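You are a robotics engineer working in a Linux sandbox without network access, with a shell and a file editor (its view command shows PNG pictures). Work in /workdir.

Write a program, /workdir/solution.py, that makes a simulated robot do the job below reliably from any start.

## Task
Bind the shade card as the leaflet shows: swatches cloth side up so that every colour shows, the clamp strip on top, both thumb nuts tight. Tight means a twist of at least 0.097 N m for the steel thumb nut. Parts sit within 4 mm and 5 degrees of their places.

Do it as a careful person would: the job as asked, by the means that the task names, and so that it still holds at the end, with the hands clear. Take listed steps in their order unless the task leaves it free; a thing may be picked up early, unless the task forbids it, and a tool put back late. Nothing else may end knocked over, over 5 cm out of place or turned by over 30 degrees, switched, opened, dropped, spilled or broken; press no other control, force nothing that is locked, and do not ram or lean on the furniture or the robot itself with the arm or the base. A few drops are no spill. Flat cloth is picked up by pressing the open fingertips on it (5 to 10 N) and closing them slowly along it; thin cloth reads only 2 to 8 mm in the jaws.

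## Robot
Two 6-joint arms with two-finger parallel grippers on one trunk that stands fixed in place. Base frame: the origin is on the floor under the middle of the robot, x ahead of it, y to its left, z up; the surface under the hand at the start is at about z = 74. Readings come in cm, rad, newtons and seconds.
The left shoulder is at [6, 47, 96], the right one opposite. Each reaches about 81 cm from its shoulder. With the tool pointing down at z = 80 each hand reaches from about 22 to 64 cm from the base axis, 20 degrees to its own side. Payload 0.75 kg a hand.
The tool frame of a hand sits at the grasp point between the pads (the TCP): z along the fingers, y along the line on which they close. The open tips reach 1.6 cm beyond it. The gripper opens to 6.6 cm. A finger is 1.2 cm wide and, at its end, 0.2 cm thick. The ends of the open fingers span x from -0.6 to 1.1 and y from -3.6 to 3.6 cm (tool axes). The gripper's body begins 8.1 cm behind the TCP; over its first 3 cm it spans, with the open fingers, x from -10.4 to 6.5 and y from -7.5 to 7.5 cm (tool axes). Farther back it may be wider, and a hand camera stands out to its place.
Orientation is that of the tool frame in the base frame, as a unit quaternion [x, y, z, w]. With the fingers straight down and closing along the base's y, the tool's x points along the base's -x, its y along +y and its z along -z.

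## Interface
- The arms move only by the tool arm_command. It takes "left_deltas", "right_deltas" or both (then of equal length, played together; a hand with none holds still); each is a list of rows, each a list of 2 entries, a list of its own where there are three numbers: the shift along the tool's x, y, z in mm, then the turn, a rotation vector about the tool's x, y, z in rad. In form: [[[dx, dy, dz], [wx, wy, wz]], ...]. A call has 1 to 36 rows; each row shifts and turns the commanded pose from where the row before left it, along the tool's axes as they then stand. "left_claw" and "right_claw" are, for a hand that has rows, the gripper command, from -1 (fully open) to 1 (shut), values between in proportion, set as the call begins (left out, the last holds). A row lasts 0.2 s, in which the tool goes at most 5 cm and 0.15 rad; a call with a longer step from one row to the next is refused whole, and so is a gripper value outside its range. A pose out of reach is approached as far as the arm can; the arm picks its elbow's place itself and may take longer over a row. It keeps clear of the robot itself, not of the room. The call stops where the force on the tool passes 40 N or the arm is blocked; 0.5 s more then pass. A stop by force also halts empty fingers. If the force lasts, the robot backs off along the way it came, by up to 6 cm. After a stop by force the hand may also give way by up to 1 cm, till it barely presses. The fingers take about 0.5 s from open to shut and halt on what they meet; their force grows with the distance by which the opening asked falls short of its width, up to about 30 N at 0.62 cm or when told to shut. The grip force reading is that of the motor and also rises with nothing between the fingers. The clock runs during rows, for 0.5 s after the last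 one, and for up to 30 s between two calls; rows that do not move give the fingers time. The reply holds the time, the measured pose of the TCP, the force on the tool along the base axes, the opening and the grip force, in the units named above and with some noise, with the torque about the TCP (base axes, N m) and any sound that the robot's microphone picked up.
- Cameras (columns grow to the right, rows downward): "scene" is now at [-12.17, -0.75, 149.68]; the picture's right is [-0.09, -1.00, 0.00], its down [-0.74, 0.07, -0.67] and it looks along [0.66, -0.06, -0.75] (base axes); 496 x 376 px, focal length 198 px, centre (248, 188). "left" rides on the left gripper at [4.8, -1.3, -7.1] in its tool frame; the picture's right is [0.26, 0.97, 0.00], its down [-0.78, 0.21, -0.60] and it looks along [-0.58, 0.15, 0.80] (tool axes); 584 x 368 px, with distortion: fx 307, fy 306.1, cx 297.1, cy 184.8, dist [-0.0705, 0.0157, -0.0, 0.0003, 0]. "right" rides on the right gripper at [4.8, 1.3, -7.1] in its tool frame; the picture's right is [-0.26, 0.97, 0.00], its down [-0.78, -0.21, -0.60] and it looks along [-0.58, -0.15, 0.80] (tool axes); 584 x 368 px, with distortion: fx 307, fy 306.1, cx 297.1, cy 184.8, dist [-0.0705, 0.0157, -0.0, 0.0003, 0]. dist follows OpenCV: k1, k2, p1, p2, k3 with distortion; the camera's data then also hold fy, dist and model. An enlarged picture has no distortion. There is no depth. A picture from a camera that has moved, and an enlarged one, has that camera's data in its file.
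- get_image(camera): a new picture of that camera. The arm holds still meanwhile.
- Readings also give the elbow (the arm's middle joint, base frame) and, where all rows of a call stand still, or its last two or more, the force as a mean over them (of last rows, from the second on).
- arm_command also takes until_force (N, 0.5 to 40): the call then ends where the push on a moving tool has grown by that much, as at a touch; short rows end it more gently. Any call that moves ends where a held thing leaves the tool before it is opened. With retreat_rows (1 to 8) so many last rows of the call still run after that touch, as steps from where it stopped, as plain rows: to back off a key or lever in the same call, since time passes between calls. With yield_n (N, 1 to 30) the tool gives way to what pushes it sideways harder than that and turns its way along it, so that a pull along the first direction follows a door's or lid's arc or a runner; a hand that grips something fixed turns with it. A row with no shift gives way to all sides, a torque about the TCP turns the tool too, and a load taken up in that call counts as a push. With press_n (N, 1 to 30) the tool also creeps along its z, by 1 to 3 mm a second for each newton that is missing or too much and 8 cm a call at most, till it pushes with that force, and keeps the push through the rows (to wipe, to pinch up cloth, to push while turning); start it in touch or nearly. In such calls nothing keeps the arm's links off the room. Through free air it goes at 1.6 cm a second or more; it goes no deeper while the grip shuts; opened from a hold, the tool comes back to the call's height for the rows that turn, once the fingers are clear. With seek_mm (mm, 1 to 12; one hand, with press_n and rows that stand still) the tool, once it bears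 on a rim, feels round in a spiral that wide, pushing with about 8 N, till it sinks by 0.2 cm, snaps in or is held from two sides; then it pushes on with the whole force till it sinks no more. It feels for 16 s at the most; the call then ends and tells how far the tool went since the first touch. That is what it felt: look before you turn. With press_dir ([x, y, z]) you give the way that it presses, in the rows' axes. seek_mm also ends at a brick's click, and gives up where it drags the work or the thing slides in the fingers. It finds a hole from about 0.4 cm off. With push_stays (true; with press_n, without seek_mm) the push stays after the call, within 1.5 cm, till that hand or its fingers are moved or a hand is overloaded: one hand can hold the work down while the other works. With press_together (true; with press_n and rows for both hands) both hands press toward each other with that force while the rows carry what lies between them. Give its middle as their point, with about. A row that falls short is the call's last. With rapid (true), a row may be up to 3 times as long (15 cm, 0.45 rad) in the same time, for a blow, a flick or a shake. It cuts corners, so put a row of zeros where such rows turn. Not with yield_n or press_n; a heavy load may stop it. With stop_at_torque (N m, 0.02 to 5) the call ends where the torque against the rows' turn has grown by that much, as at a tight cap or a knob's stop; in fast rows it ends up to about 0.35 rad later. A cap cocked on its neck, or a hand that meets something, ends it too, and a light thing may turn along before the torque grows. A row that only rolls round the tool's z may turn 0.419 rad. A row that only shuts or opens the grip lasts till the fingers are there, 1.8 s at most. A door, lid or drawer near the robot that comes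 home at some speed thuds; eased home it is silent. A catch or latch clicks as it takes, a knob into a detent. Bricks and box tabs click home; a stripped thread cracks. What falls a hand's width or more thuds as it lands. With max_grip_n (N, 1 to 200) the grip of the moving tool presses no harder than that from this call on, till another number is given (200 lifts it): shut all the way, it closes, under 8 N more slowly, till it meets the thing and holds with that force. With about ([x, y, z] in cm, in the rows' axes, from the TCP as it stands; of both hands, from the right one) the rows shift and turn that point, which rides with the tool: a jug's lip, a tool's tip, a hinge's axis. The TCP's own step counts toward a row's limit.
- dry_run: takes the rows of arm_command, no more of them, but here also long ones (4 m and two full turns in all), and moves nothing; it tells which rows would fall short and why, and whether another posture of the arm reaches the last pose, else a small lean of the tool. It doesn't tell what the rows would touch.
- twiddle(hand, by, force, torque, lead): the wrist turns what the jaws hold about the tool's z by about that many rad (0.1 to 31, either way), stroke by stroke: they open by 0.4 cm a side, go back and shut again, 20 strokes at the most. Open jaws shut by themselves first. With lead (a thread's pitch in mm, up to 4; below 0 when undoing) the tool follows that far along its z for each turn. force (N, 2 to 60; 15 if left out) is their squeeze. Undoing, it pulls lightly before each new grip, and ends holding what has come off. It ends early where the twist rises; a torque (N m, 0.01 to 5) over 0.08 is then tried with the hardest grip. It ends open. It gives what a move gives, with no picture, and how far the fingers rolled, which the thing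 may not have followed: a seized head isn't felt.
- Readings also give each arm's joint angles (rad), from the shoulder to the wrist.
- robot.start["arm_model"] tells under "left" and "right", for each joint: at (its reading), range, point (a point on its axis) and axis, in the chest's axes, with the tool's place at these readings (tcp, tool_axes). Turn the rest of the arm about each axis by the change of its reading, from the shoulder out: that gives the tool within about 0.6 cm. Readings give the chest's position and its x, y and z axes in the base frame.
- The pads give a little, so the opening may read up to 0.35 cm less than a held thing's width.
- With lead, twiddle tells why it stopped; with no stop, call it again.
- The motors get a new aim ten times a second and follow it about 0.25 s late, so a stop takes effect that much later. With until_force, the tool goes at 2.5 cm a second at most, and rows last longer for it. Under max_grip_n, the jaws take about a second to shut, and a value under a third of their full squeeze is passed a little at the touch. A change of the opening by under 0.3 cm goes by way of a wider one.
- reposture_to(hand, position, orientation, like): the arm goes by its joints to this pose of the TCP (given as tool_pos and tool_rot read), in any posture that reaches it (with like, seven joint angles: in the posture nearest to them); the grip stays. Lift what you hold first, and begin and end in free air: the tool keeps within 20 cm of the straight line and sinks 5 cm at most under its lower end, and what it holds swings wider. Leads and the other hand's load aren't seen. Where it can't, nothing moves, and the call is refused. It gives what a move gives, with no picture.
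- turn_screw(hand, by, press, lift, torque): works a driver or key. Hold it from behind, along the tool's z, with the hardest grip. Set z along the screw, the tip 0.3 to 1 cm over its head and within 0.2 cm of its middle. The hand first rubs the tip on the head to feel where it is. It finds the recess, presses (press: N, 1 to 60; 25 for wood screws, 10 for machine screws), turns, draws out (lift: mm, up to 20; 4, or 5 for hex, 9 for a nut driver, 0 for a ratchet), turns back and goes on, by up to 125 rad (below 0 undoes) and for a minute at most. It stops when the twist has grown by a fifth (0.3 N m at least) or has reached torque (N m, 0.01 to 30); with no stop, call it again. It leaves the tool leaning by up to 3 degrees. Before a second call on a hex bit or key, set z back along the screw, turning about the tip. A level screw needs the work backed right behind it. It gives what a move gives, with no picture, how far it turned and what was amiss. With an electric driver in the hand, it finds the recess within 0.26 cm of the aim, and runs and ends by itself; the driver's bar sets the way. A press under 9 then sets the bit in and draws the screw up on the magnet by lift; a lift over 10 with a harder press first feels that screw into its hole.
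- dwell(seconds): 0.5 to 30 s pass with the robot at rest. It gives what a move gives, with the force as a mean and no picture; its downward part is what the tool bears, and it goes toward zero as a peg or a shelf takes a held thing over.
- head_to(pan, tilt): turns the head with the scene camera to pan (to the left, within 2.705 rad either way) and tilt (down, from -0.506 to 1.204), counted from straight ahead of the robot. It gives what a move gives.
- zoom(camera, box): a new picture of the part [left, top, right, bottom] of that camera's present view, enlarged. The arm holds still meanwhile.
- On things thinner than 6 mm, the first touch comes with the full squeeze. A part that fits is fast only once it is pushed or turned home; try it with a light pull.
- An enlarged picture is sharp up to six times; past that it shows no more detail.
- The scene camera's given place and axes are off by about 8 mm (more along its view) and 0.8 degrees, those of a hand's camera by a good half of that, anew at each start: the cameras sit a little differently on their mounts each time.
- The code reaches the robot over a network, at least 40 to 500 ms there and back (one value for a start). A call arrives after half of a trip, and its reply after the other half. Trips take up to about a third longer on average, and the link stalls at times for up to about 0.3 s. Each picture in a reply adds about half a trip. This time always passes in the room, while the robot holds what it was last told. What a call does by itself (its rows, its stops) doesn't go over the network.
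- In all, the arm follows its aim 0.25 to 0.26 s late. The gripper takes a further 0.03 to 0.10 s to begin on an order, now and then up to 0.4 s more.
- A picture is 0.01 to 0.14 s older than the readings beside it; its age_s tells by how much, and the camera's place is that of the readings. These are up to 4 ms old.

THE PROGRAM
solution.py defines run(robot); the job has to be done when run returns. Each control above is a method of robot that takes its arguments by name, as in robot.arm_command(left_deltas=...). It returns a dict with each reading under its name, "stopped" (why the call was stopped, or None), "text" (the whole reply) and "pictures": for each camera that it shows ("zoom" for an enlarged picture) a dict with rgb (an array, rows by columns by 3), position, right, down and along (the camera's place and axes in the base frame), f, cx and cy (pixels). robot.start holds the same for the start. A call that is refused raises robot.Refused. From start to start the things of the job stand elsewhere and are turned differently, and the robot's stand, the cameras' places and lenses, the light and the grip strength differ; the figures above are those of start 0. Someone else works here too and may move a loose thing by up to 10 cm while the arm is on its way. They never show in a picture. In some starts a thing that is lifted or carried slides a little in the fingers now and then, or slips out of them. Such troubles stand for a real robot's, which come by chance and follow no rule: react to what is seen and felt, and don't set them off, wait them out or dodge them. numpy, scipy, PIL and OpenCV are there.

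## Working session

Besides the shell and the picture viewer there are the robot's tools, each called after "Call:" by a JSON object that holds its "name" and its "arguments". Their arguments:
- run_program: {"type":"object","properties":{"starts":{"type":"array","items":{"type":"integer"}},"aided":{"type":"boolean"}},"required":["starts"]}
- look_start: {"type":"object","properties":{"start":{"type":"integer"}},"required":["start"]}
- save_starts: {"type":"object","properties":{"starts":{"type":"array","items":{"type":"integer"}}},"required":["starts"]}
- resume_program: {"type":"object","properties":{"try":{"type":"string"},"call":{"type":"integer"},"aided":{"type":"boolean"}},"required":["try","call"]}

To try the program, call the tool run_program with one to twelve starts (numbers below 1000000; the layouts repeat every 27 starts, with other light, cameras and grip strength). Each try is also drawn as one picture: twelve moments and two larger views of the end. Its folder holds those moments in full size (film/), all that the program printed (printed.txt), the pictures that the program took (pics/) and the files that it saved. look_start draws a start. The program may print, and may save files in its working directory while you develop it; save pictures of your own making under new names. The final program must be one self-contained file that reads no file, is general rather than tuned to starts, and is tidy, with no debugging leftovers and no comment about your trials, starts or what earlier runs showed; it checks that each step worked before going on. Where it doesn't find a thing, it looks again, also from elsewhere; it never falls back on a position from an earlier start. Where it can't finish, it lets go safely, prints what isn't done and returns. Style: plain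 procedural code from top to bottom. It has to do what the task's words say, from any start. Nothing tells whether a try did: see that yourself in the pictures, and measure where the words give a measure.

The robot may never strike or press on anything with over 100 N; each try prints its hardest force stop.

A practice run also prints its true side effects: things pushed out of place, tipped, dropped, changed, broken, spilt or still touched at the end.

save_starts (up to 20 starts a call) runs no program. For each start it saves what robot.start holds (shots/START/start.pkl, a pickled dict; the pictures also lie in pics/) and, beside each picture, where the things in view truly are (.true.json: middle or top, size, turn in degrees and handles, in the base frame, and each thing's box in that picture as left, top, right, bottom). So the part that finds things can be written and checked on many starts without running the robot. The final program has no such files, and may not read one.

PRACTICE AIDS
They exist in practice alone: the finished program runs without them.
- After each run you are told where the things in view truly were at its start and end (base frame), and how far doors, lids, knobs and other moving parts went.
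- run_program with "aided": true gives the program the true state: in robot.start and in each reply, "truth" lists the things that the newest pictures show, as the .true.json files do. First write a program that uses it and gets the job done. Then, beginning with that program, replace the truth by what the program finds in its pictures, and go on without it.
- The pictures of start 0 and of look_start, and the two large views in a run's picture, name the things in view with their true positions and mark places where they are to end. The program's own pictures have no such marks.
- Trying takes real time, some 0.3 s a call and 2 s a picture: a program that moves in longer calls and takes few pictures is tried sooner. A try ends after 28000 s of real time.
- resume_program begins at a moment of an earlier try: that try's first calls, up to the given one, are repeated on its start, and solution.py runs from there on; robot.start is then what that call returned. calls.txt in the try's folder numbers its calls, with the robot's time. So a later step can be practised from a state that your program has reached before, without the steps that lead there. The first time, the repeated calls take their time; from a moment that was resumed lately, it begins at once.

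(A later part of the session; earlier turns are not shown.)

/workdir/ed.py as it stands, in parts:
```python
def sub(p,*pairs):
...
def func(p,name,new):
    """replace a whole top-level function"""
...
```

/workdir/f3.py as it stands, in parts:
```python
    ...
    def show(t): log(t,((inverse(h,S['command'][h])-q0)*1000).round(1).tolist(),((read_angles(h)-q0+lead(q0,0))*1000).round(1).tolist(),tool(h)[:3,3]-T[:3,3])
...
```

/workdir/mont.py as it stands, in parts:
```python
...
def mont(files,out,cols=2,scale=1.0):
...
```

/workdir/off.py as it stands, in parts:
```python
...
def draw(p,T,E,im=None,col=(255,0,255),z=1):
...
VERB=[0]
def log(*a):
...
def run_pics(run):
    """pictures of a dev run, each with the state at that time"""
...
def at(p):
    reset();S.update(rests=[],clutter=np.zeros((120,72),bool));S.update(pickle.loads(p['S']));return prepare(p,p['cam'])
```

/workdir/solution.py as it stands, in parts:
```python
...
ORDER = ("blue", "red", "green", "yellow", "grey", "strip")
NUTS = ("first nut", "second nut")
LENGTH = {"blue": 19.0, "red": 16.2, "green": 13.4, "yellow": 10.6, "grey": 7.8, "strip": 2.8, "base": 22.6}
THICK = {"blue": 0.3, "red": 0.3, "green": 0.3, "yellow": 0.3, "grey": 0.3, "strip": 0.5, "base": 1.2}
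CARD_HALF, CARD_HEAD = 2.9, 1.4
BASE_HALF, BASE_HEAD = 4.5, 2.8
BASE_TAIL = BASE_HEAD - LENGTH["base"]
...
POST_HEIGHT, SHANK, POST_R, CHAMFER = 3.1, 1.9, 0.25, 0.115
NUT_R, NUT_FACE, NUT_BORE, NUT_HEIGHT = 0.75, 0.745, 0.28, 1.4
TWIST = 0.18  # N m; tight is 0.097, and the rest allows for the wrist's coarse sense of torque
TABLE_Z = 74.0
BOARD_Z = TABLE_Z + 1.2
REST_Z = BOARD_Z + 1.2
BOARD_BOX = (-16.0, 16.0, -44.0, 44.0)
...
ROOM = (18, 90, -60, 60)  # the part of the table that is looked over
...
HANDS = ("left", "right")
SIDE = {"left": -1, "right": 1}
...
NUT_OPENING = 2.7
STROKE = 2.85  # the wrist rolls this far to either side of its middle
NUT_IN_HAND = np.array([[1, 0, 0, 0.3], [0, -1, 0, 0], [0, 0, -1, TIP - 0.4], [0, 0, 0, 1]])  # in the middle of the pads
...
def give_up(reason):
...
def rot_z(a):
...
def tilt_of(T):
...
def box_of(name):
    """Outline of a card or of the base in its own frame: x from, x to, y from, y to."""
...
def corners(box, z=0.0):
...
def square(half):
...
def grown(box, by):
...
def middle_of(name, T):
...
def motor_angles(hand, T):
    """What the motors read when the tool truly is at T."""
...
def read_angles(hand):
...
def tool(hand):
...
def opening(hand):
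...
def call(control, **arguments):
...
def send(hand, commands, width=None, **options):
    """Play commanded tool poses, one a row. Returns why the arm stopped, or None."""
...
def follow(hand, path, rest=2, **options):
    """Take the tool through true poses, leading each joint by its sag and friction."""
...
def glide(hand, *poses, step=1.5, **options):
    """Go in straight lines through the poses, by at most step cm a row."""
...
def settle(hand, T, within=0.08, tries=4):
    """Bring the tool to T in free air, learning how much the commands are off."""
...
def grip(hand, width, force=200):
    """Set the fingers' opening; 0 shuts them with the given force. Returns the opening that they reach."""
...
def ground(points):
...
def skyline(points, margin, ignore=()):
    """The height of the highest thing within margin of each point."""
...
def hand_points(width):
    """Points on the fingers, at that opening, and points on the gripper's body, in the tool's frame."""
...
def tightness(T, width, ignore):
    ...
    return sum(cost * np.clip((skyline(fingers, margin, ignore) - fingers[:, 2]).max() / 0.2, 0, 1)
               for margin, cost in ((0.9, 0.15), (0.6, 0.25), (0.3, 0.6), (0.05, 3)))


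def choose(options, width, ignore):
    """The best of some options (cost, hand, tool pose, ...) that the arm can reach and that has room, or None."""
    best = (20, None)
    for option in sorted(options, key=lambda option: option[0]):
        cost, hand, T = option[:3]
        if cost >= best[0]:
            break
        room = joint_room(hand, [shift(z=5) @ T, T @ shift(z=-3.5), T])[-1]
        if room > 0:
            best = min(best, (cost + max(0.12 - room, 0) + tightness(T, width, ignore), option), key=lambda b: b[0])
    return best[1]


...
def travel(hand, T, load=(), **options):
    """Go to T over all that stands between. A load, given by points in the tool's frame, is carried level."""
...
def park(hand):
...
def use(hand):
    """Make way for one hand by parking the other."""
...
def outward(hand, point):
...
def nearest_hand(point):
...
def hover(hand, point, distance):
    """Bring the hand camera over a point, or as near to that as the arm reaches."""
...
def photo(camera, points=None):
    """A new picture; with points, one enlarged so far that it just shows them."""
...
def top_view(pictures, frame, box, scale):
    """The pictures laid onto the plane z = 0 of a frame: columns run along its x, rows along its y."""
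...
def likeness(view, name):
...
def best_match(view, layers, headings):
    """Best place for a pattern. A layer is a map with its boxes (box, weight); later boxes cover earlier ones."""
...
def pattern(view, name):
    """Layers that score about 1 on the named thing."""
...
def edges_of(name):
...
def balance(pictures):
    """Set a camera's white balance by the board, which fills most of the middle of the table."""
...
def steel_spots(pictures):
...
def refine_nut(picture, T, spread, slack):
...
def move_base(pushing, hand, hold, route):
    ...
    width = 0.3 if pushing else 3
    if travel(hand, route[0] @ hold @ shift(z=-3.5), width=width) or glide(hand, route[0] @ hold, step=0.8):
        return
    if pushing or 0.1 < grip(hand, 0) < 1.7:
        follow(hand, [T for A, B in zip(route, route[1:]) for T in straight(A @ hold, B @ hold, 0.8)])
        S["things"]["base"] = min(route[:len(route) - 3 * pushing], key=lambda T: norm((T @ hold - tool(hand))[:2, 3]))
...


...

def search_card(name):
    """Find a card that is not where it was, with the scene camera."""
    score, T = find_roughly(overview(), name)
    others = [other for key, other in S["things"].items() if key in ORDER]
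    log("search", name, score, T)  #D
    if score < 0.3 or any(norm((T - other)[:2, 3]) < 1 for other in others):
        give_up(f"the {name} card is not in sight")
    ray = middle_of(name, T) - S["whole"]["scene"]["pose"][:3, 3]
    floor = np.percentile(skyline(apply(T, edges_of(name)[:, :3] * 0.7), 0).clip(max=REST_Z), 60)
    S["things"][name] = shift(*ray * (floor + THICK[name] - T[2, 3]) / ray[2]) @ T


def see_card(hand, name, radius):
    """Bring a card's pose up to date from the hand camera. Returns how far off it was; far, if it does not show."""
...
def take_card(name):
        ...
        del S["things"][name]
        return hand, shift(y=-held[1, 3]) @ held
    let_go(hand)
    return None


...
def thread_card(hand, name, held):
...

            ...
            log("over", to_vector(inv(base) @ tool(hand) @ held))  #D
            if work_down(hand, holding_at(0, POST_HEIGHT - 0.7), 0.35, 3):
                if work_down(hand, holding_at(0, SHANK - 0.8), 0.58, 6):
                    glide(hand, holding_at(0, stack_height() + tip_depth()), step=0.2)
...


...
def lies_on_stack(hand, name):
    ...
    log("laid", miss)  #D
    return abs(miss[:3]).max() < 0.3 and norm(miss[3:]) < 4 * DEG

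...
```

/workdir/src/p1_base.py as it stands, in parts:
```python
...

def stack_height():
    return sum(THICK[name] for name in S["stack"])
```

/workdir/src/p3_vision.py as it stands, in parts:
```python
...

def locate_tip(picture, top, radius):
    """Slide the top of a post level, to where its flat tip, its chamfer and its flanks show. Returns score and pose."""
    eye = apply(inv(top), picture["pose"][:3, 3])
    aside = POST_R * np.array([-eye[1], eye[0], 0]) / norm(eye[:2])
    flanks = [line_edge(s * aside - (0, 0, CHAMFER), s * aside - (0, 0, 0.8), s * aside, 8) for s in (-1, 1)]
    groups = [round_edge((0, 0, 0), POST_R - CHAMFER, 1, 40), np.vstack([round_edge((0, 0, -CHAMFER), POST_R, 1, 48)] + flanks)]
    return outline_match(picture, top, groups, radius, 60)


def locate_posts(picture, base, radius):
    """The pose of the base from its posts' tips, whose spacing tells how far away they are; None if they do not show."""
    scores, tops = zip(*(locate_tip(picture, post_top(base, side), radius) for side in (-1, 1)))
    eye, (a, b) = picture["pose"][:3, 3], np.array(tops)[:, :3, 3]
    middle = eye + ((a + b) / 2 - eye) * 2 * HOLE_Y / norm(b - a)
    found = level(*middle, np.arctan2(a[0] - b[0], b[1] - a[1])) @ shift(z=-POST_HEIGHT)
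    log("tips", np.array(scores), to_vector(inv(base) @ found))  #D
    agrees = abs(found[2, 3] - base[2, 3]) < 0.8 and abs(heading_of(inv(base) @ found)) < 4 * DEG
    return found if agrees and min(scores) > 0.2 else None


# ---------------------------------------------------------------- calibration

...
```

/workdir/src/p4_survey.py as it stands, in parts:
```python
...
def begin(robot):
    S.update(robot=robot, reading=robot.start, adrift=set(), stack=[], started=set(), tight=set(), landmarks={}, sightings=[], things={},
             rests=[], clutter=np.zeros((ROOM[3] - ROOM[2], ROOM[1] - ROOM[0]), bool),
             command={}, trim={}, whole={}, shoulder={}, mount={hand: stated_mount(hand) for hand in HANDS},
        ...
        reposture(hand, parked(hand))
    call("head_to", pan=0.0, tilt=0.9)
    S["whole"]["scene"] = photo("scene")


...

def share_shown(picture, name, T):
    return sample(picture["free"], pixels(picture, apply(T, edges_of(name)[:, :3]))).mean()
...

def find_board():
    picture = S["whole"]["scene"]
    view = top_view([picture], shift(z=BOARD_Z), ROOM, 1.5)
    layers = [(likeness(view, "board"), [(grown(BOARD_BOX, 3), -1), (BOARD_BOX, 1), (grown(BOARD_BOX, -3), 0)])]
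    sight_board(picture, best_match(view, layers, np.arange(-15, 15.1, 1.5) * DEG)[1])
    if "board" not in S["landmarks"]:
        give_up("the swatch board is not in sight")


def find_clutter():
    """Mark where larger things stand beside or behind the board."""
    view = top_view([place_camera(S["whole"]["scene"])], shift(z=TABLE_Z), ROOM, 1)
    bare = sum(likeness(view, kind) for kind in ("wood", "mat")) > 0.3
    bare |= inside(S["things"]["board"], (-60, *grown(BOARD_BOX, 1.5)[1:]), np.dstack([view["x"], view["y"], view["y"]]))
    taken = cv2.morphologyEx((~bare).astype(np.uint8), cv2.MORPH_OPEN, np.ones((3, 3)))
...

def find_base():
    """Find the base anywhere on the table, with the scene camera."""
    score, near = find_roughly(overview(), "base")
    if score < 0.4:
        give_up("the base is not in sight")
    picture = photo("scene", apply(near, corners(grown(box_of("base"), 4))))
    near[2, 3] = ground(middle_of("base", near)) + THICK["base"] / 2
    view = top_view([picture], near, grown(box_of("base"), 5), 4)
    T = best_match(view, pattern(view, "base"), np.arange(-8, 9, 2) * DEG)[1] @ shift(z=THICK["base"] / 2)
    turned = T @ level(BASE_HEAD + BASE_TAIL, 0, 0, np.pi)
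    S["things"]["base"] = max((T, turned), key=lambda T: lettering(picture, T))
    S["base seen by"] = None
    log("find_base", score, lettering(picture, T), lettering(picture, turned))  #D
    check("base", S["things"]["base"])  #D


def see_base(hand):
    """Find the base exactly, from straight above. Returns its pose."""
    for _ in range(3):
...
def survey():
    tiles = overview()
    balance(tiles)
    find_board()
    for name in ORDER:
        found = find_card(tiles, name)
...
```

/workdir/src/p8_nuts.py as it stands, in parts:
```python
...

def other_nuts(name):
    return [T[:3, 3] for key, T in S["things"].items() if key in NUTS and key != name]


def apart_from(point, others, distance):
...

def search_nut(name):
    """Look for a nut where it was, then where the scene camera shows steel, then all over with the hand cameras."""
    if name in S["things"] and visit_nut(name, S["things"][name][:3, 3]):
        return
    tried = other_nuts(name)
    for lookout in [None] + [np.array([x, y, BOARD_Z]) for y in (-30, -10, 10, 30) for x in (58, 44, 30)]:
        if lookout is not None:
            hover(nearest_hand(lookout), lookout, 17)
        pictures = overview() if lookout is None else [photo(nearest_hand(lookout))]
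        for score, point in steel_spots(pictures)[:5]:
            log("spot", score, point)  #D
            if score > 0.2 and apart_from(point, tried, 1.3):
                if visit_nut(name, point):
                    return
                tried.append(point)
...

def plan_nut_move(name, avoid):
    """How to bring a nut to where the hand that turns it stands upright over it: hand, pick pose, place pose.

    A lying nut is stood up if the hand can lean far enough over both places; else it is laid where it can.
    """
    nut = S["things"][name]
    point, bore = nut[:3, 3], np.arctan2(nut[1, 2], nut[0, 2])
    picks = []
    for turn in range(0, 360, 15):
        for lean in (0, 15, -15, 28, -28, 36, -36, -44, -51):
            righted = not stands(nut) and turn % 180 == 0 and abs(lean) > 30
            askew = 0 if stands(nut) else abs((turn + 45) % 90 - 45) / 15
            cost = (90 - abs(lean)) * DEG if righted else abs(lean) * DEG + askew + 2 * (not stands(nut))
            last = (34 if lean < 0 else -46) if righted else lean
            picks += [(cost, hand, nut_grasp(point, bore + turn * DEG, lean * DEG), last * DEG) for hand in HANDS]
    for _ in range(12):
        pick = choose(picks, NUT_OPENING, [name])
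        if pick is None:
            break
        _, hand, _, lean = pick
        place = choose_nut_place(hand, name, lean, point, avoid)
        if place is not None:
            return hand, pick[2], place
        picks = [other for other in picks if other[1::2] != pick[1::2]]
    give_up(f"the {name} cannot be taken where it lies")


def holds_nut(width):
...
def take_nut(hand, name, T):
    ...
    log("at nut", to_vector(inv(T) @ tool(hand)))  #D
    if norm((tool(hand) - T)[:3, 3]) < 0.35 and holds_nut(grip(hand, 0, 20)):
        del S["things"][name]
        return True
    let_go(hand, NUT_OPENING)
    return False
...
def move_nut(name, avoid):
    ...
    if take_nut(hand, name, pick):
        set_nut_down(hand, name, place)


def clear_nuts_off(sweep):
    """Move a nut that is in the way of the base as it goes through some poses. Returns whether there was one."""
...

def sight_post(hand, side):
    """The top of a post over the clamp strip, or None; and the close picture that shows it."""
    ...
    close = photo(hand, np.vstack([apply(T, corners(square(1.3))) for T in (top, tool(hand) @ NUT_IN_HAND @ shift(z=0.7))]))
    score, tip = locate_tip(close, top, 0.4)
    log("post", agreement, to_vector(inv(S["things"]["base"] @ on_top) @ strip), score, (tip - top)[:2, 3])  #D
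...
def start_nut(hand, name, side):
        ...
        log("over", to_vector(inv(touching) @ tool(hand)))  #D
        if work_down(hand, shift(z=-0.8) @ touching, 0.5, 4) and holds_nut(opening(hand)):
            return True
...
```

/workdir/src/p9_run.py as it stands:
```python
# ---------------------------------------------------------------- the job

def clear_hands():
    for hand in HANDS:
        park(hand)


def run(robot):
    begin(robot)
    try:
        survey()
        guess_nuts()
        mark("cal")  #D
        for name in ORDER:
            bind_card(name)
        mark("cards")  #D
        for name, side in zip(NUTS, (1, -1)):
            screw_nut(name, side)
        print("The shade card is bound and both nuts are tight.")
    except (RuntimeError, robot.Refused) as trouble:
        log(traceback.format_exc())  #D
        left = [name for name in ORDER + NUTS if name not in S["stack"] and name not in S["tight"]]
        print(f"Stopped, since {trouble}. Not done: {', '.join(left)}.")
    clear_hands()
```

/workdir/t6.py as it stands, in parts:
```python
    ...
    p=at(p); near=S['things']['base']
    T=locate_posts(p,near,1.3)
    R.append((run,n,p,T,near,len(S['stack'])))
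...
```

View /workdir/m.png

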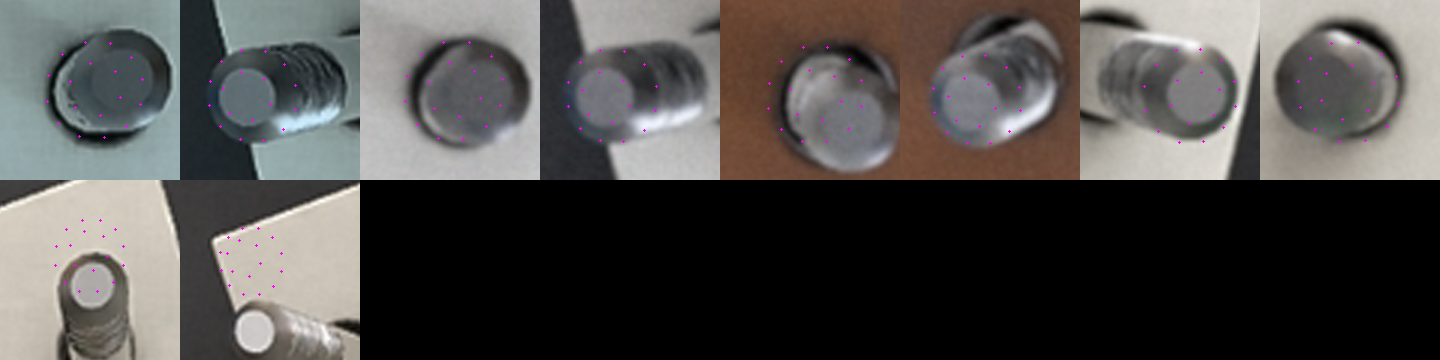

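```bash
cd /workdir && cp -r src src_025 && cat > e.py <<'E'
from ed import *
func('p3','locate_tip','''def locate_tip(picture, top, radius):
    """Slide the top of a post level, to where its flat tip, its chamfer and its flanks show. Returns score and pose."""
    eye = apply(inv(top), picture["pose"][:3, 3])
    aside = POST_R * np.array([-eye[1], eye[0], 0]) / norm(eye[:2])
    flanks = [line_edge(s * aside - (0, 0, CHAMFER), s * aside - (0, 0, 0.8), s * aside, 8) for s in (-1, 1)]
    rim = round_edge((0, 0, -CHAMFER), POST_R, 1, 48)
    if "strip" in S["stack"]:  # against the strip, the outline shows by its colour alone, whatever the steel mirrors
        even = dict(picture, soft=128 * (picture["soft"] + 10) / (picture["soft"].mean(2, keepdims=True) + 10))
        return outline_match(even, top, [rim[rim[:, :2] @ eye[:2] < 0], np.vstack(flanks)], radius, 60)
    groups = [round_edge((0, 0, 0), POST_R - CHAMFER, 1, 40), np.vstack([rim] + flanks)]
    return outline_match(picture, top, groups, radius, 60)
''')
func('p3','locate_posts','''def locate_posts(picture, base, radius):
    """The pose of the base from its posts' tips or their nuts, whose spacing tells how far away they are; or None."""
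    scores, tops = zip(*(outline_match(picture, nut_seat(base, side), face_edges(), radius, 60) if side in S["tight"]
                         else locate_tip(picture, post_top(base, side), radius) for side in (-1, 1)))
    eye = picture["pose"][:3, 3]
    a, b = (np.array([*top[:2, 3], base[2, 3] + POST_HEIGHT]) for top in tops)
    middle = eye + ((a + b) / 2 - eye) * 2 * HOLE_Y / norm(b - a)
    found = level(*middle, np.arctan2(a[0] - b[0], b[1] - a[1])) @ shift(z=-POST_HEIGHT)
    log("tips", np.array(scores), to_vector(inv(base) @ found))  #D
    agrees = abs(found[2, 3] - base[2, 3]) < 0.8 and abs(heading_of(inv(base) @ found)) < 12 * DEG
    return found if agrees and min(scores) > 0.2 else None
''')
sub('p1',('''def stack_height():
    return sum(THICK[name] for name in S["stack"])
''','''def stack_height():
    return sum(THICK[name] for name in S["stack"])


def nut_seat(base, side):
    return base @ shift(0, side * HOLE_Y, stack_height() + NUT_HEIGHT / 2 + 0.1)
'''))
E
python e.py; sed -i "s/S.update(rests=\[\],/S.update(tight=set(),rests=[],/" off.py
cat > t8.py <<'E'
from off import *
VERB[0]=1
ims=[]
for run,ns in (('025_start20',(409,429,466,575,595,646,692)),('025_start12',(224,295)),('025_start2',(257,)),('025_start20',(446,621))):
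    P=run_pics('runs/'+run)
    for n in ns:
        c=at(P[n])
        S['tight']=set() if n in (409,429,446,466,224,257) else {1}
        T=locate_posts(c,S['things']['base'],1.3)
        log(run,n,T)
        if T is None: T=S['things']['base']
        im=cv2.resize(c['rgb'],None,fx=2,fy=2,interpolation=cv2.INTER_CUBIC)
        for s in (-1,1): draw(c,post_top(T,s),round_edge((0,0,0),POST_R-CHAMFER,1,12),im,(0,255,0),2)
        m=(pixels(c,apply(T,(0,0,3))[None])[0]*2).astype(int); x=int(np.clip(m[0]-320,0,im.shape[1]-640)); y=int(np.clip(m[1]-160,0,im.shape[0]-320))
        ims.append(im[y:y+320,x:x+640])
mont(ims,'m.png',3,1)
E
python t8.py
```

```text
tips [0.74 0.53] [ 0.06  0.08 -0.3   0.    0.    0.32]
025_start20 409 [31.23 11.31 75.19] h85 t0
tips [0.74 0.62] [-0.37 -0.15 -0.17  0.01  0.    0.15]
025_start20 429 [31.24 11.29 75.23] h84 t0
tips [0.72 0.55] [-0.11 -0.07 -0.09  0.   -0.    0.43]
025_start20 466 [31.25 11.29 75.2 ] h85 t0
tips [0.42 0.55] [ 0.09 -0.24 -0.12  0.02  0.01 -0.55]
025_start20 575 [31.4  11.71 75.29] h84 t0
tips [0.38 0.13] [-0.49 -0.09 -1.25  0.03  0.01  5.22]
025_start20 595 None
tips [0.41 0.61] [-0.06  0.03 -0.13 -0.   -0.02 -0.08]
025_start20 646 [31.34 11.66 75.1 ] h84 t0
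tips [0.42 0.52] [-0.08  0.08 -0.12  0.   -0.   -0.08]
025_start20 692 [31.36 11.64 75.11] h84 t0
tips [0.56 0.49] [-0.08 -0.15 -0.05  0.    0.   -2.13]
025_start12 224 [26.72 -8.04 75.32] h-111 t0
tips [0.42 0.92] [ 0.34 -0.41 -0.1  -0.01 -0.01 -1.79]
025_start12 295 [26.17 -8.22 75.3 ] h-113 t0
tips [0.62 0.42] [ 0.42  0.06 -0.23  0.    0.   -0.29]
025_start2 257 [30.25  9.58 75.18] h99 t0
tips [0.75 0.53] [-0.36 -0.17 -0.08  0.03  0.02 -0.05]
025_start20 446 [31.26 11.26 75.22] h84 t0
tips [0.41 0.28] [-0.08  0.03 -0.16 -0.   -0.02 -0.35]
025_start20 621 [31.35 11.66 75.08] h83 t0
```

View /workdir/m.png

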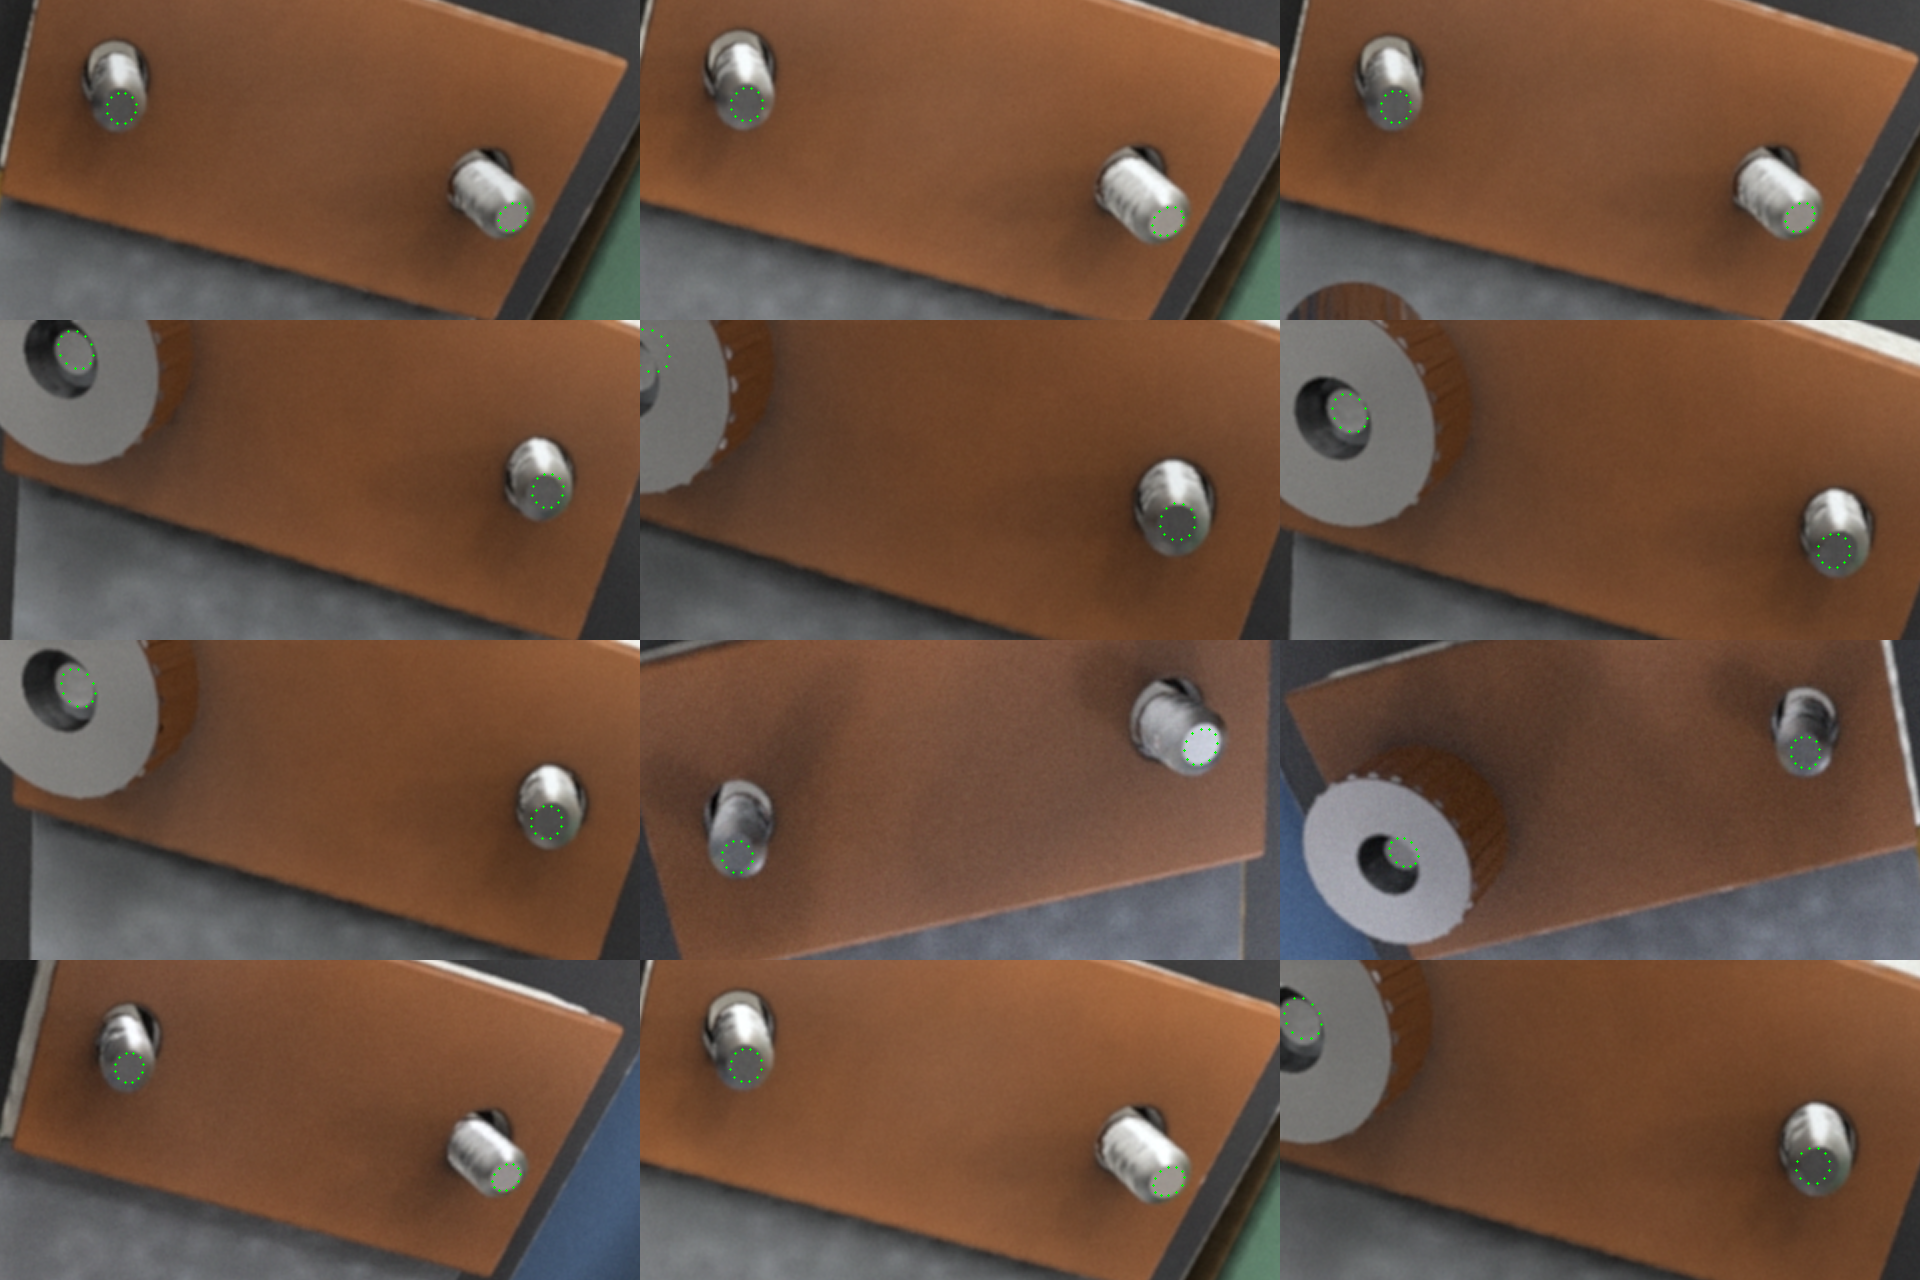

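```bash
cd /workdir && cat > e.py <<'E'
from ed import *
sub('p1',('0.75, 0.745, 0.28, 1.4','0.75, 0.757, 0.28, 1.4'),
 ("TWIST = 0.18  # N m; tight is 0.097, and the rest allows for the wrist's coarse sense of torque",
  "TWIST = 0.17  # N m, as read at the wrist; tight is 0.097, and the rest allows for the joint's friction and for noise"))
sub('p2',('''((0.9, 0.15), (0.6, 0.25), (0.3, 0.6), (0.05, 3))''','''((0.9, 0.15), (0.6, 0.25), (0.3, 0.6), (0.05, 5))'''),
('''    """The best of some options (cost, hand, tool pose, ...) that the arm can reach and that has room, or None."""
''','''    """The best of some options (cost, hand, tool pose, ...) that the arm can reach and that has room, or None.

    A pose counts as worse for each time that the hand has missed its hold there.
    """
'''),
('''        if room > 0:
            best = min(''','''        cost += sum(norm(to_vector(inv(T) @ missed) * (1, 1, 1, 4, 4, 4)) < 1.5 for missed in S["missed"]) * 0.7
        if room > 0:
            best = min('''))
sub('p4',('started=set(), tight=set(), landmarks={}, sightings=[], things={},\n             rests=[],','tight=set(), tops={}, missed=[],\n             landmarks={}, sightings=[], things={}, rests=[],\n            '),
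('''    call("head_to", pan=0.0, tilt=0.9)
    S["whole"]["scene"] = photo("scene")
''',''),
('''def share_shown(''','''def looks():
    """One set of pictures after another: the overview, then the hand cameras' views from all over the table."""
    yield overview()
    for lookout in [np.array([x, y, BOARD_Z]) for y in (-30, -10, 10, 30) for x in (58, 44, 30)]:
        hand = nearest_hand(lookout)
        hover(hand, lookout, 17)
        yield [photo(hand)]


def share_shown('''),
('''    tiles = overview()
    balance(tiles)
    find_board()
''','''    tiles = find_board()
'''))
func('p4','find_board','''def find_board():
    """Turn the head until the scene camera shows the board. Returns the overview from there."""
    for pan, tilt in ((0.0, 0.9), (0.15, 0.8), (-0.15, 1.0)):
        call("head_to", pan=pan, tilt=tilt)
        picture = S["whole"]["scene"] = photo("scene")
        tiles = overview()
        balance(tiles)
        view = top_view([picture], shift(z=BOARD_Z), ROOM, 1.5)
        layers = [(likeness(view, "board"), [(grown(BOARD_BOX, 3), -1), (BOARD_BOX, 1), (grown(BOARD_BOX, -3), 0)])]
        sight_board(picture, best_match(view, layers, np.arange(-15, 15.1, 1.5) * DEG)[1])
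        if "board" in S["landmarks"]:
            return tiles
    give_up("the swatch board is not in sight")
''')
func('p4','find_base','''def find_base():
    """Find the base anywhere on the table."""
    for pictures in looks():
        score, near = find_roughly(pictures, "base")
        if score > 0.4:
            break
    else:
        give_up("the base is not in sight")
    picture = photo(pictures[0]["camera"], apply(near, corners(grown(box_of("base"), 4))))
    near[2, 3] = ground(middle_of("base", near)) + THICK["base"] / 2
    view = top_view([picture], near, grown(box_of("base"), 5), 4)
    T = best_match(view, pattern(view, "base"), np.arange(-8, 9, 2) * DEG)[1] @ shift(z=THICK["base"] / 2)
    turned = T @ level(BASE_HEAD + BASE_TAIL, 0, 0, np.pi)
    S["things"]["base"] = max((T, turned), key=lambda T: lettering(picture, T))
    S["base seen by"] = None
    log("find_base", score, lettering(picture, T), lettering(picture, turned))  #D
    check("base", S["things"]["base"])  #D
''')
sub('p6',('''    if travel(hand, route[0] @ hold @ shift(z=-3.5), width=width) or glide(hand, route[0] @ hold, step=0.8):
        return
    if pushing or 0.1 < grip(hand, 0) < 1.7:
''','''    stopped = travel(hand, route[0] @ hold @ shift(z=-3.5), width=width) or glide(hand, route[0] @ hold, step=0.8)
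    if stopped or not (pushing or 0.1 < grip(hand, 0) < 1.7):
        S["missed"].append(route[0] @ hold)
    else:
'''))
func('p7','search_card','''def search_card(name):
    """Find a card that is not where it was."""
    others = [other for key, other in S["things"].items() if key in ORDER]
    for pictures in looks():
        score, T = find_roughly(pictures, name)
        log("search", name, score, T)  #D
        if score > 0.3 and all(norm((T - other)[:2, 3]) > 1 for other in others):
            ray = middle_of(name, T) - pictures[0]["pose"][:3, 3]
            floor = np.percentile(skyline(apply(T, edges_of(name)[:, :3] * 0.7), 0).clip(max=REST_Z), 60)
            S["things"][name] = shift(*ray * (floor + THICK[name] - T[2, 3]) / ray[2]) @ T
            return
    give_up(f"the {name} card is not in sight")
''')
sub('p7',('''        return hand, shift(y=-held[1, 3]) @ held
    let_go(hand)''','''        return hand, shift(y=-held[1, 3]) @ held
    S["missed"].append(T)
    let_go(hand)'''),
('''    return abs(miss[:3]).max() < 0.3 and norm(miss[3:]) < 4 * DEG''',
 '''    caught = SHANK - stack_height()  # this much too high lies a card that is caught where the threads end
    return norm(miss[:2]) < 0.4 and -0.5 < miss[2] < min(0.5, caught - 0.05) and norm(miss[3:]) < 4 * DEG'''),
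('holding_at(0, POST_HEIGHT - 0.7), 0.35, 3)','holding_at(0, POST_HEIGHT - 0.7), 0.35, 2)'),('0.58, 6)','0.58, 4)'))
func('p7','work_down','''def rub(hand, T):
    """Rub the tool to and fro across T, each time another way, so that what it presses on a rim slides into place."""
    path = []
    for phase in np.linspace(0, 8 * np.pi, 33)[1:]:
        aside = 0.3 * np.sin(phase) * rot_z(phase / 8)[0]
        path.append(pose(rot_z(DEG * np.sin(0.625 * phase)) @ T[:3, :3], T[:3, 3] + aside))
    follow(hand, path)


def work_down(hand, T, slack, tries):
    """Lower the tool lightly to within slack of T. Where it sticks, it is rubbed, then lifted and aimed afresh."""
    aim = np.zeros(3)
    for _ in range(tries):
        glide(hand, shift(*aim) @ T, step=0.15)
        log("down", _, to_vector(inv(S["things"]["base"]) @ tool(hand) @ inv(T) @ S["things"]["base"]), slack)  #D
        miss = (tool(hand) - T)[:3, 3]
        aim = (0.7 * aim - 0.6 * miss * (1, 1, 0)).clip(-0.25, 0.25)
        if miss[2] > slack:
            rub(hand, shift(*aim) @ T)
            log("rubbed", _, to_vector(inv(S["things"]["base"]) @ tool(hand) @ inv(T) @ S["things"]["base"]), slack)  #D
        if (tool(hand) - T)[2, 3] <= slack:
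            return True
        settle(hand, shift(*aim) @ shift(z=miss[2] + 0.2) @ T, within=0.06, tries=2)
    return False
''')
func('p8','see_nut','''def off_the_board(point):
    """The level direction out over the board's edge that is nearest to a point."""
    x, y, _ = apply(inv(S["things"]["board"]), point)
    ahead = abs(x) - BOARD_BOX[1] > abs(y) - BOARD_BOX[3]
    return S["things"]["board"][:3, :3] @ ((np.sign(x), 0, 0) if ahead else (0, np.sign(y), 0))


def see_nut(hand, name, point, radius):
    """Look for a nut about a point with the hand camera. Returns how far from it the nut is; far, if none shows.

    A nut's ends look alike, so its top is kept track of. One that has tumbled off the board has its top outward.
    """
    S["things"].pop(name, None)
    T = locate_nut(photo(hand, point + corners(square(radius + 1.2))), point, radius)
    if T is None or not apart_from(T[:3, 3], other_nuts(name), 1):
        return np.inf
    if T[:3, 2] @ (3 * S["tops"].get(name, 0) + off_the_board(point) + (0, 0, 1)) < 0:
        T = T @ np.diag([1, -1, -1, 1])
    S["things"][name], S["tops"][name] = T, T[:3, 2]
    return norm(T[:2, 3] - point[:2])
''')
func('p8','other_nuts','''def other_nuts(name):
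    loose = [T for key, T in S["things"].items() if key in NUTS and key != name]
    return [T[:3, 3] for T in loose + [nut_seat(S["things"]["base"], side) for side in S["tight"]]]
''')
func('p8','search_nut','''def search_nut(name):
    """Look for a nut where it was, then wherever a camera shows steel."""
    if name in S["things"] and visit_nut(name, S["things"][name][:3, 3]):
        return
    tried = other_nuts(name)
    for pictures in looks():
        for score, point in steel_spots(pictures)[:5]:
            log("spot", score, point)  #D
            if score > 0.2 and apart_from(point, tried, 1.3):
                if visit_nut(name, point):
                    return
                tried.append(point)
    give_up(f"the {name} is not in sight")
''')
func('p8','plan_nut_move','''def plan_nut_move(name, avoid):
    """How to bring a nut to where the hand that turns it stands upright over it: hand, pick pose, place pose.

    A nut that is not top up is tipped by a quarter turn, if the hand can lean far enough over both places.
    """
    nut = S["things"][name]
    point, top, lying = nut[:3, 3], nut[:3, 2], abs(nut[2, 2]) < 0.5
    picks = []
    for turn in range(0, 360, 15):
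        for lean in (0, 15, -15, 28, -28, 36, -36, -44, -51):
            tipped = abs(lean) > 30 and (turn == 180 * (lean > 0) if lying else top[2] < 0)
            askew = lying * abs((turn + 45) % 90 - 45) / 15
            cost = (90 - abs(lean)) * DEG if tipped else abs(lean) * DEG + askew + 2 * (not stands(nut))
            last = (34 if lean < 0 else -48) if tipped else lean
            grasp = nut_grasp(point, np.arctan2(top[1], top[0]) + turn * DEG, lean * DEG)
            picks += [(cost + 0.3 * (lean < -20), hand, grasp, last * DEG) for hand in HANDS]
    for _ in range(12):
        pick = choose(picks, NUT_OPENING, [name])
        if pick is None:
            break
        _, hand, _, lean = pick
        place = choose_nut_place(hand, name, lean, point, avoid)
        if place is not None:
            return hand, pick[2], place
        picks = [other for other in picks if other[1::2] != pick[1::2]]
    give_up(f"the {name} cannot be taken where it lies")
''')
sub('p8',('''holds_nut(grip(hand, 0, 20)):
        del S["things"][name]
        return True
''','''holds_nut(grip(hand, 0)):
        del S["things"][name]
        return True
    S["missed"].append(T)
'''),
('''        set_nut_down(hand, name, place)


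def clear''','''        S["tops"][name] = place[:3, :3] @ pick[:3, :3].T @ S["tops"][name]
        set_nut_down(hand, name, place)


def set_nut_aside(hand, name):
    glide(hand, shift(z=2) @ tool(hand), step=0.4)
    place = choose_nut_place(hand, name, 0, tool(hand)[:3, 3], [S["things"]["base"]])
    if place is None:
        give_up(f"there is no place to set the {name} down")
    set_nut_down(hand, name, place)


def clear'''))
s=open('src/p8_nuts.py').read()
s=s[:s.index('def sight_post(')]+'''def locate_gripped_nut(picture, near, radius, spread):
    """The pose of an upright nut between the fingers, or None."""
    bare = dict(picture, free=np.ones_like(picture["free"]))
    T, agreement = refine_nut(bare, outline_match(bare, near, face_edges(), radius, 24)[1], spread, 0.12)
    log("gripped nut", agreement, (T - near)[:3, 3], tilt_of(T) / DEG, [(t["centre"][2], t["yaw"], t["tilt"]) for t in _D["nuts"]])  #D
    return T if agreement > 0.5 else None


def start_nut(hand, name, side):
    """Slip the held nut over the tip of a post. Returns whether it sits there; if not, it is set aside again."""
    base = S["things"]["base"]
    heading = min((heading_of(base), heading_of(base) + np.pi),
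                  key=lambda heading: abs(motor_angles(hand, nut_grasp(base[:3, 3], heading, 0))[5]))

    def on_tip():
        return nut_grasp(apply(post_top(S["things"]["base"], side), (0, 0, NUT_HEIGHT / 2)), heading, 0)

    for _ in range(3):
        travel(hand, shift(z=0.8) @ on_tip() @ shift(-2.4), load=(0, 0, 2))
        if not holds_nut(opening(hand)):
            let_go(hand, NUT_OPENING)
            return False
        picture = photo(hand, np.vstack([apply(S["things"]["base"], corners((-1.5, 1.5, -3.5, 3.5), POST_HEIGHT)),
                                         apply(tool(hand) @ NUT_IN_HAND, corners(square(1.3), NUT_HEIGHT / 2))]))
        base = locate_posts(picture, S["things"]["base"], 1.3)
        nut = locate_gripped_nut(picture, picture["tool"] @ NUT_IN_HAND, 0.6, [0.3, 0.1, 0.2, 0.02, 0.1, 0.001])
        if base is None or nut is None:
            S["base seen by"] = None
            break
        S["things"]["base"], S["base seen by"] = base, hand
        off_centre = (inv(picture["tool"]) @ nut - NUT_IN_HAND)[:3, 3]
        if norm(off_centre) > 0.42 or tilt_of(nut) > 5 * DEG:
            break
        touching = on_tip() @ shift(*-off_centre)
        glide(hand, shift(z=0.8) @ touching, shift(z=0.3) @ touching, step=0.6)
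        settle(hand, shift(z=0.25) @ touching, within=0.05)
        log("over", to_vector(inv(touching) @ tool(hand)))  #D
        if work_down(hand, shift(z=-0.8) @ touching, 0.5, 2) and holds_nut(opening(hand)):
            nut = sight_nut_on_post(hand, side)
            if nut is not None and nut[2] < post_top(base, side)[2, 3] + NUT_HEIGHT / 2 - 0.22:
                return True
    set_nut_aside(hand, name)
    return False


def sight_nut_on_post(hand, side):
    """The middle of the nut on a post, or None."""
    seat = nut_seat(S["things"]["base"], side)
    picture = photo(hand, apply(seat, corners(square(2), 1)))
    nut = locate_gripped_nut(picture, shift(z=0.2) @ seat, 1.1, [1, 1, 1, 0.01, 0.01, 0.001])
    return nut[:3, 3] if nut is not None and norm((nut - seat)[:3, 3]) < 1.4 else None


def rolled(hand, point, angle):
    """The upright tool round a nut at that point, with the wrist rolled clockwise by that angle from its middle."""
    T = nut_grasp(point, 0, 0)
    return nut_grasp(point, SIDE[hand] * motor_angles(hand, T)[5] - angle, 0)


def grip_afresh(hand, side):
    """Open, roll the wrist back and take hold of the nut on a post. Returns the nut's middle, or None."""
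    seat = nut_seat(S["things"]["base"], side)[:3, 3]
    if norm(apply(tool(hand), NUT_IN_HAND[:3, 3]) - seat) > 1.5:
        use(hand)
        travel(hand, rolled(hand, seat + (0, 0, 2), -STROKE), width=NUT_OPENING)
    else:
        grip(hand, NUT_OPENING)
        back = -STROKE - SIDE[hand] * read_angles(hand)[5]
        send(hand, [S["command"][hand] @ level(0, 0, 0, back * part) for part in (1 / 3, 2 / 3, 1)])
    nut = sight_nut_on_post(hand, side)
    if nut is None:
        return None
    settle(hand, rolled(hand, (*nut[:2], apply(tool(hand), NUT_IN_HAND[:3, 3])[2]), -STROKE), within=0.7, tries=1)
    settle(hand, rolled(hand, (*nut[:2], seat[2]), -STROKE), within=0.1, tries=3)
    return nut if holds_nut(grip(hand, 0)) else None


def run_down(hand, side):
    """Turn a nut down its post, stroke by stroke. Returns whether it is "seated", "spinning" in place or "unseen"."""
    seat, heights = nut_seat(S["things"]["base"], side)[:3, 3], []
    while True:
        nut = grip_afresh(hand, side)
        if nut is None:
            return "unseen"
        heights.append(nut[2])
        if len(heights) > 4 and heights[-5] - heights[-1] < 0.1:
            return "spinning"
        drift = (nut - seat) * (1, 1, 0)
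        path = [rolled(hand, seat + drift * (1 - part), STROKE * (2 * part - 1)) for part in np.arange(1, 41) / 40]
        if "torque" in (follow(hand, path, rest=0, stop_at_torque=TWIST / 2) or ""):
            return "seated"


def twist_tight(hand, side):
    """Twist a seated nut on, in steps so small that the wrist never swings back. Returns whether it is tight."""
    passed = 0
    for _ in range(5):
        nut = grip_afresh(hand, side)
        if nut is None or nut[2] > nut_seat(S["things"]["base"], side)[2, 3] + 0.33:
            return False
        for _ in range(7):
            send(hand, [S["command"][hand] @ NUT_IN_HAND @ level(0, 0, 0, -0.05) @ inv(NUT_IN_HAND)])
            log("twist", S["reading"][hand + "_wrist_torque"][2], opening(hand), S["reading"][hand + "_gripper_force"])  #D
            if not holds_nut(opening(hand)):
                break
            passed += S["reading"][hand + "_wrist_torque"][2] >= TWIST
            if passed == 2:
                return True
    return False


def screw_nut(name, side):
    """Put a nut on its post and make it tight; of one that has been made tight, make sure that it still is."""
    state, doubts = "seated" if side in S["tight"] else "loose", 0
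    for _ in range(14):
        bring_base_near()
        hand = nut_hand(S["things"]["base"])
        if state == "loose" and not (fetch_nut(hand, name) and start_nut(hand, name, side)):
            continue
        if state != "seated":
            state = run_down(hand, side)
        log("nut", name, state)  #D
        if state == "spinning":  # a nut takes the thread with one end only
            set_nut_aside(hand, name)
            state, S["tops"][name] = "loose", -S["tops"][name]
            continue
        tight = state == "seated" and twist_tight(hand, side)
        let_go(hand, NUT_OPENING)
        if tight:
            S["tight"].add(side)
            return
        S["tight"].discard(side)
        S["base seen by"], doubts = None, doubts + 1
        state = "loose" if state == "unseen" and doubts % 2 == 0 else "started"
        if doubts == 7:
            break
    give_up(f"the {name} does not go on tight")
'''
open('src/p8_nuts.py','w').write(s)
open('src/p9_run.py','w').write('''# ---------------------------------------------------------------- the job

def clear_hands():
    """Lower and let go of whatever a hand still holds, and take both hands aside."""
    for hand in HANDS:
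        if S["reading"][hand + "_gripper_force"] > 8:
            fingers = apply(tool(hand), hand_points(opening(hand))[0])
            drop = (fingers[:, 2] - skyline(fingers, 3)).min() - 0.4
            glide(hand, shift(z=-max(drop, 0)) @ tool(hand), step=0.5)
            let_go(hand)
        park(hand)


def run(robot):
    begin(robot)
    try:
        survey()
        guess_nuts()
        mark("cal")  #D
        for name in ORDER:
            bind_card(name)
        mark("cards")  #D
        for turn in (0, 1, 0):  # the first nut is gone over again once the second has settled the stack
            screw_nut(NUTS[turn], POSTS[turn])
        print("The shade card is bound and both nuts are tight.")
    except Exception as trouble:
        log(traceback.format_exc())  #D
        left = [name for name in ORDER if name not in S["stack"]]
        left += [name for name, side in zip(NUTS, POSTS) if side not in S["tight"]]
        print(f"Stopped: {trouble}. Not done: {', '.join(left)}.")
    clear_hands()
''')
sub('p1',('NUTS = ("first nut", "second nut")\n','NUTS = ("first nut", "second nut")\nPOSTS = (1, -1)  # the side of the base\'s y on which each nut\'s post stands\n'))
E
python e.py && python build.py && python -c "import ast;ast.parse(open('solution.py').read())" && python -m pyflakes solution.py 2>&1 | head; sed -n 1,16p src/p4_survey.py; cat build.py
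```

```text
python3.13: No module named pyflakes
# ---------------------------------------------------------------- looking over the table

def begin(robot):
    S.update(robot=robot, reading=robot.start, adrift=set(), stack=[], tight=set(), tops={}, missed=[],
             landmarks={}, sightings=[], things={}, rests=[],
             clutter=np.zeros((ROOM[3] - ROOM[2], ROOM[1] - ROOM[0]), bool),
             command={}, trim={}, whole={}, shoulder={}, mount={hand: stated_mount(hand) for hand in HANDS},
             error={camera: np.zeros(9) for camera in HANDS + ("scene",)},
             balance={camera: np.ones(3) for camera in HANDS + ("scene",)})
    for hand in HANDS:
        S["shoulder"][hand] = np.add(robot.start["chest position"], robot.start["arm_model"][hand]["point"][1])
        S["whole"][hand] = prepare(robot.start["pictures"][hand], hand)
        reposture(hand, parked(hand))


def overview():
import glob,sys,re
s='\n'.join(open(f).read().rstrip('\n')+'\n\n' for f in sorted(glob.glob('/workdir/src/p[0-9]*.py'))).rstrip('\n')+'\n'
if sys.argv[1:]==['final']: s=''.join(l for l in s.splitlines(True) if not l.rstrip().endswith('#D'))
else: s+=open('/workdir/dev.py').read()+''.join('\n'+open(f).read() for f in sys.argv[1:])
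compile(s,'solution.py','exec');open('/workdir/solution.py','w').write(s)
```

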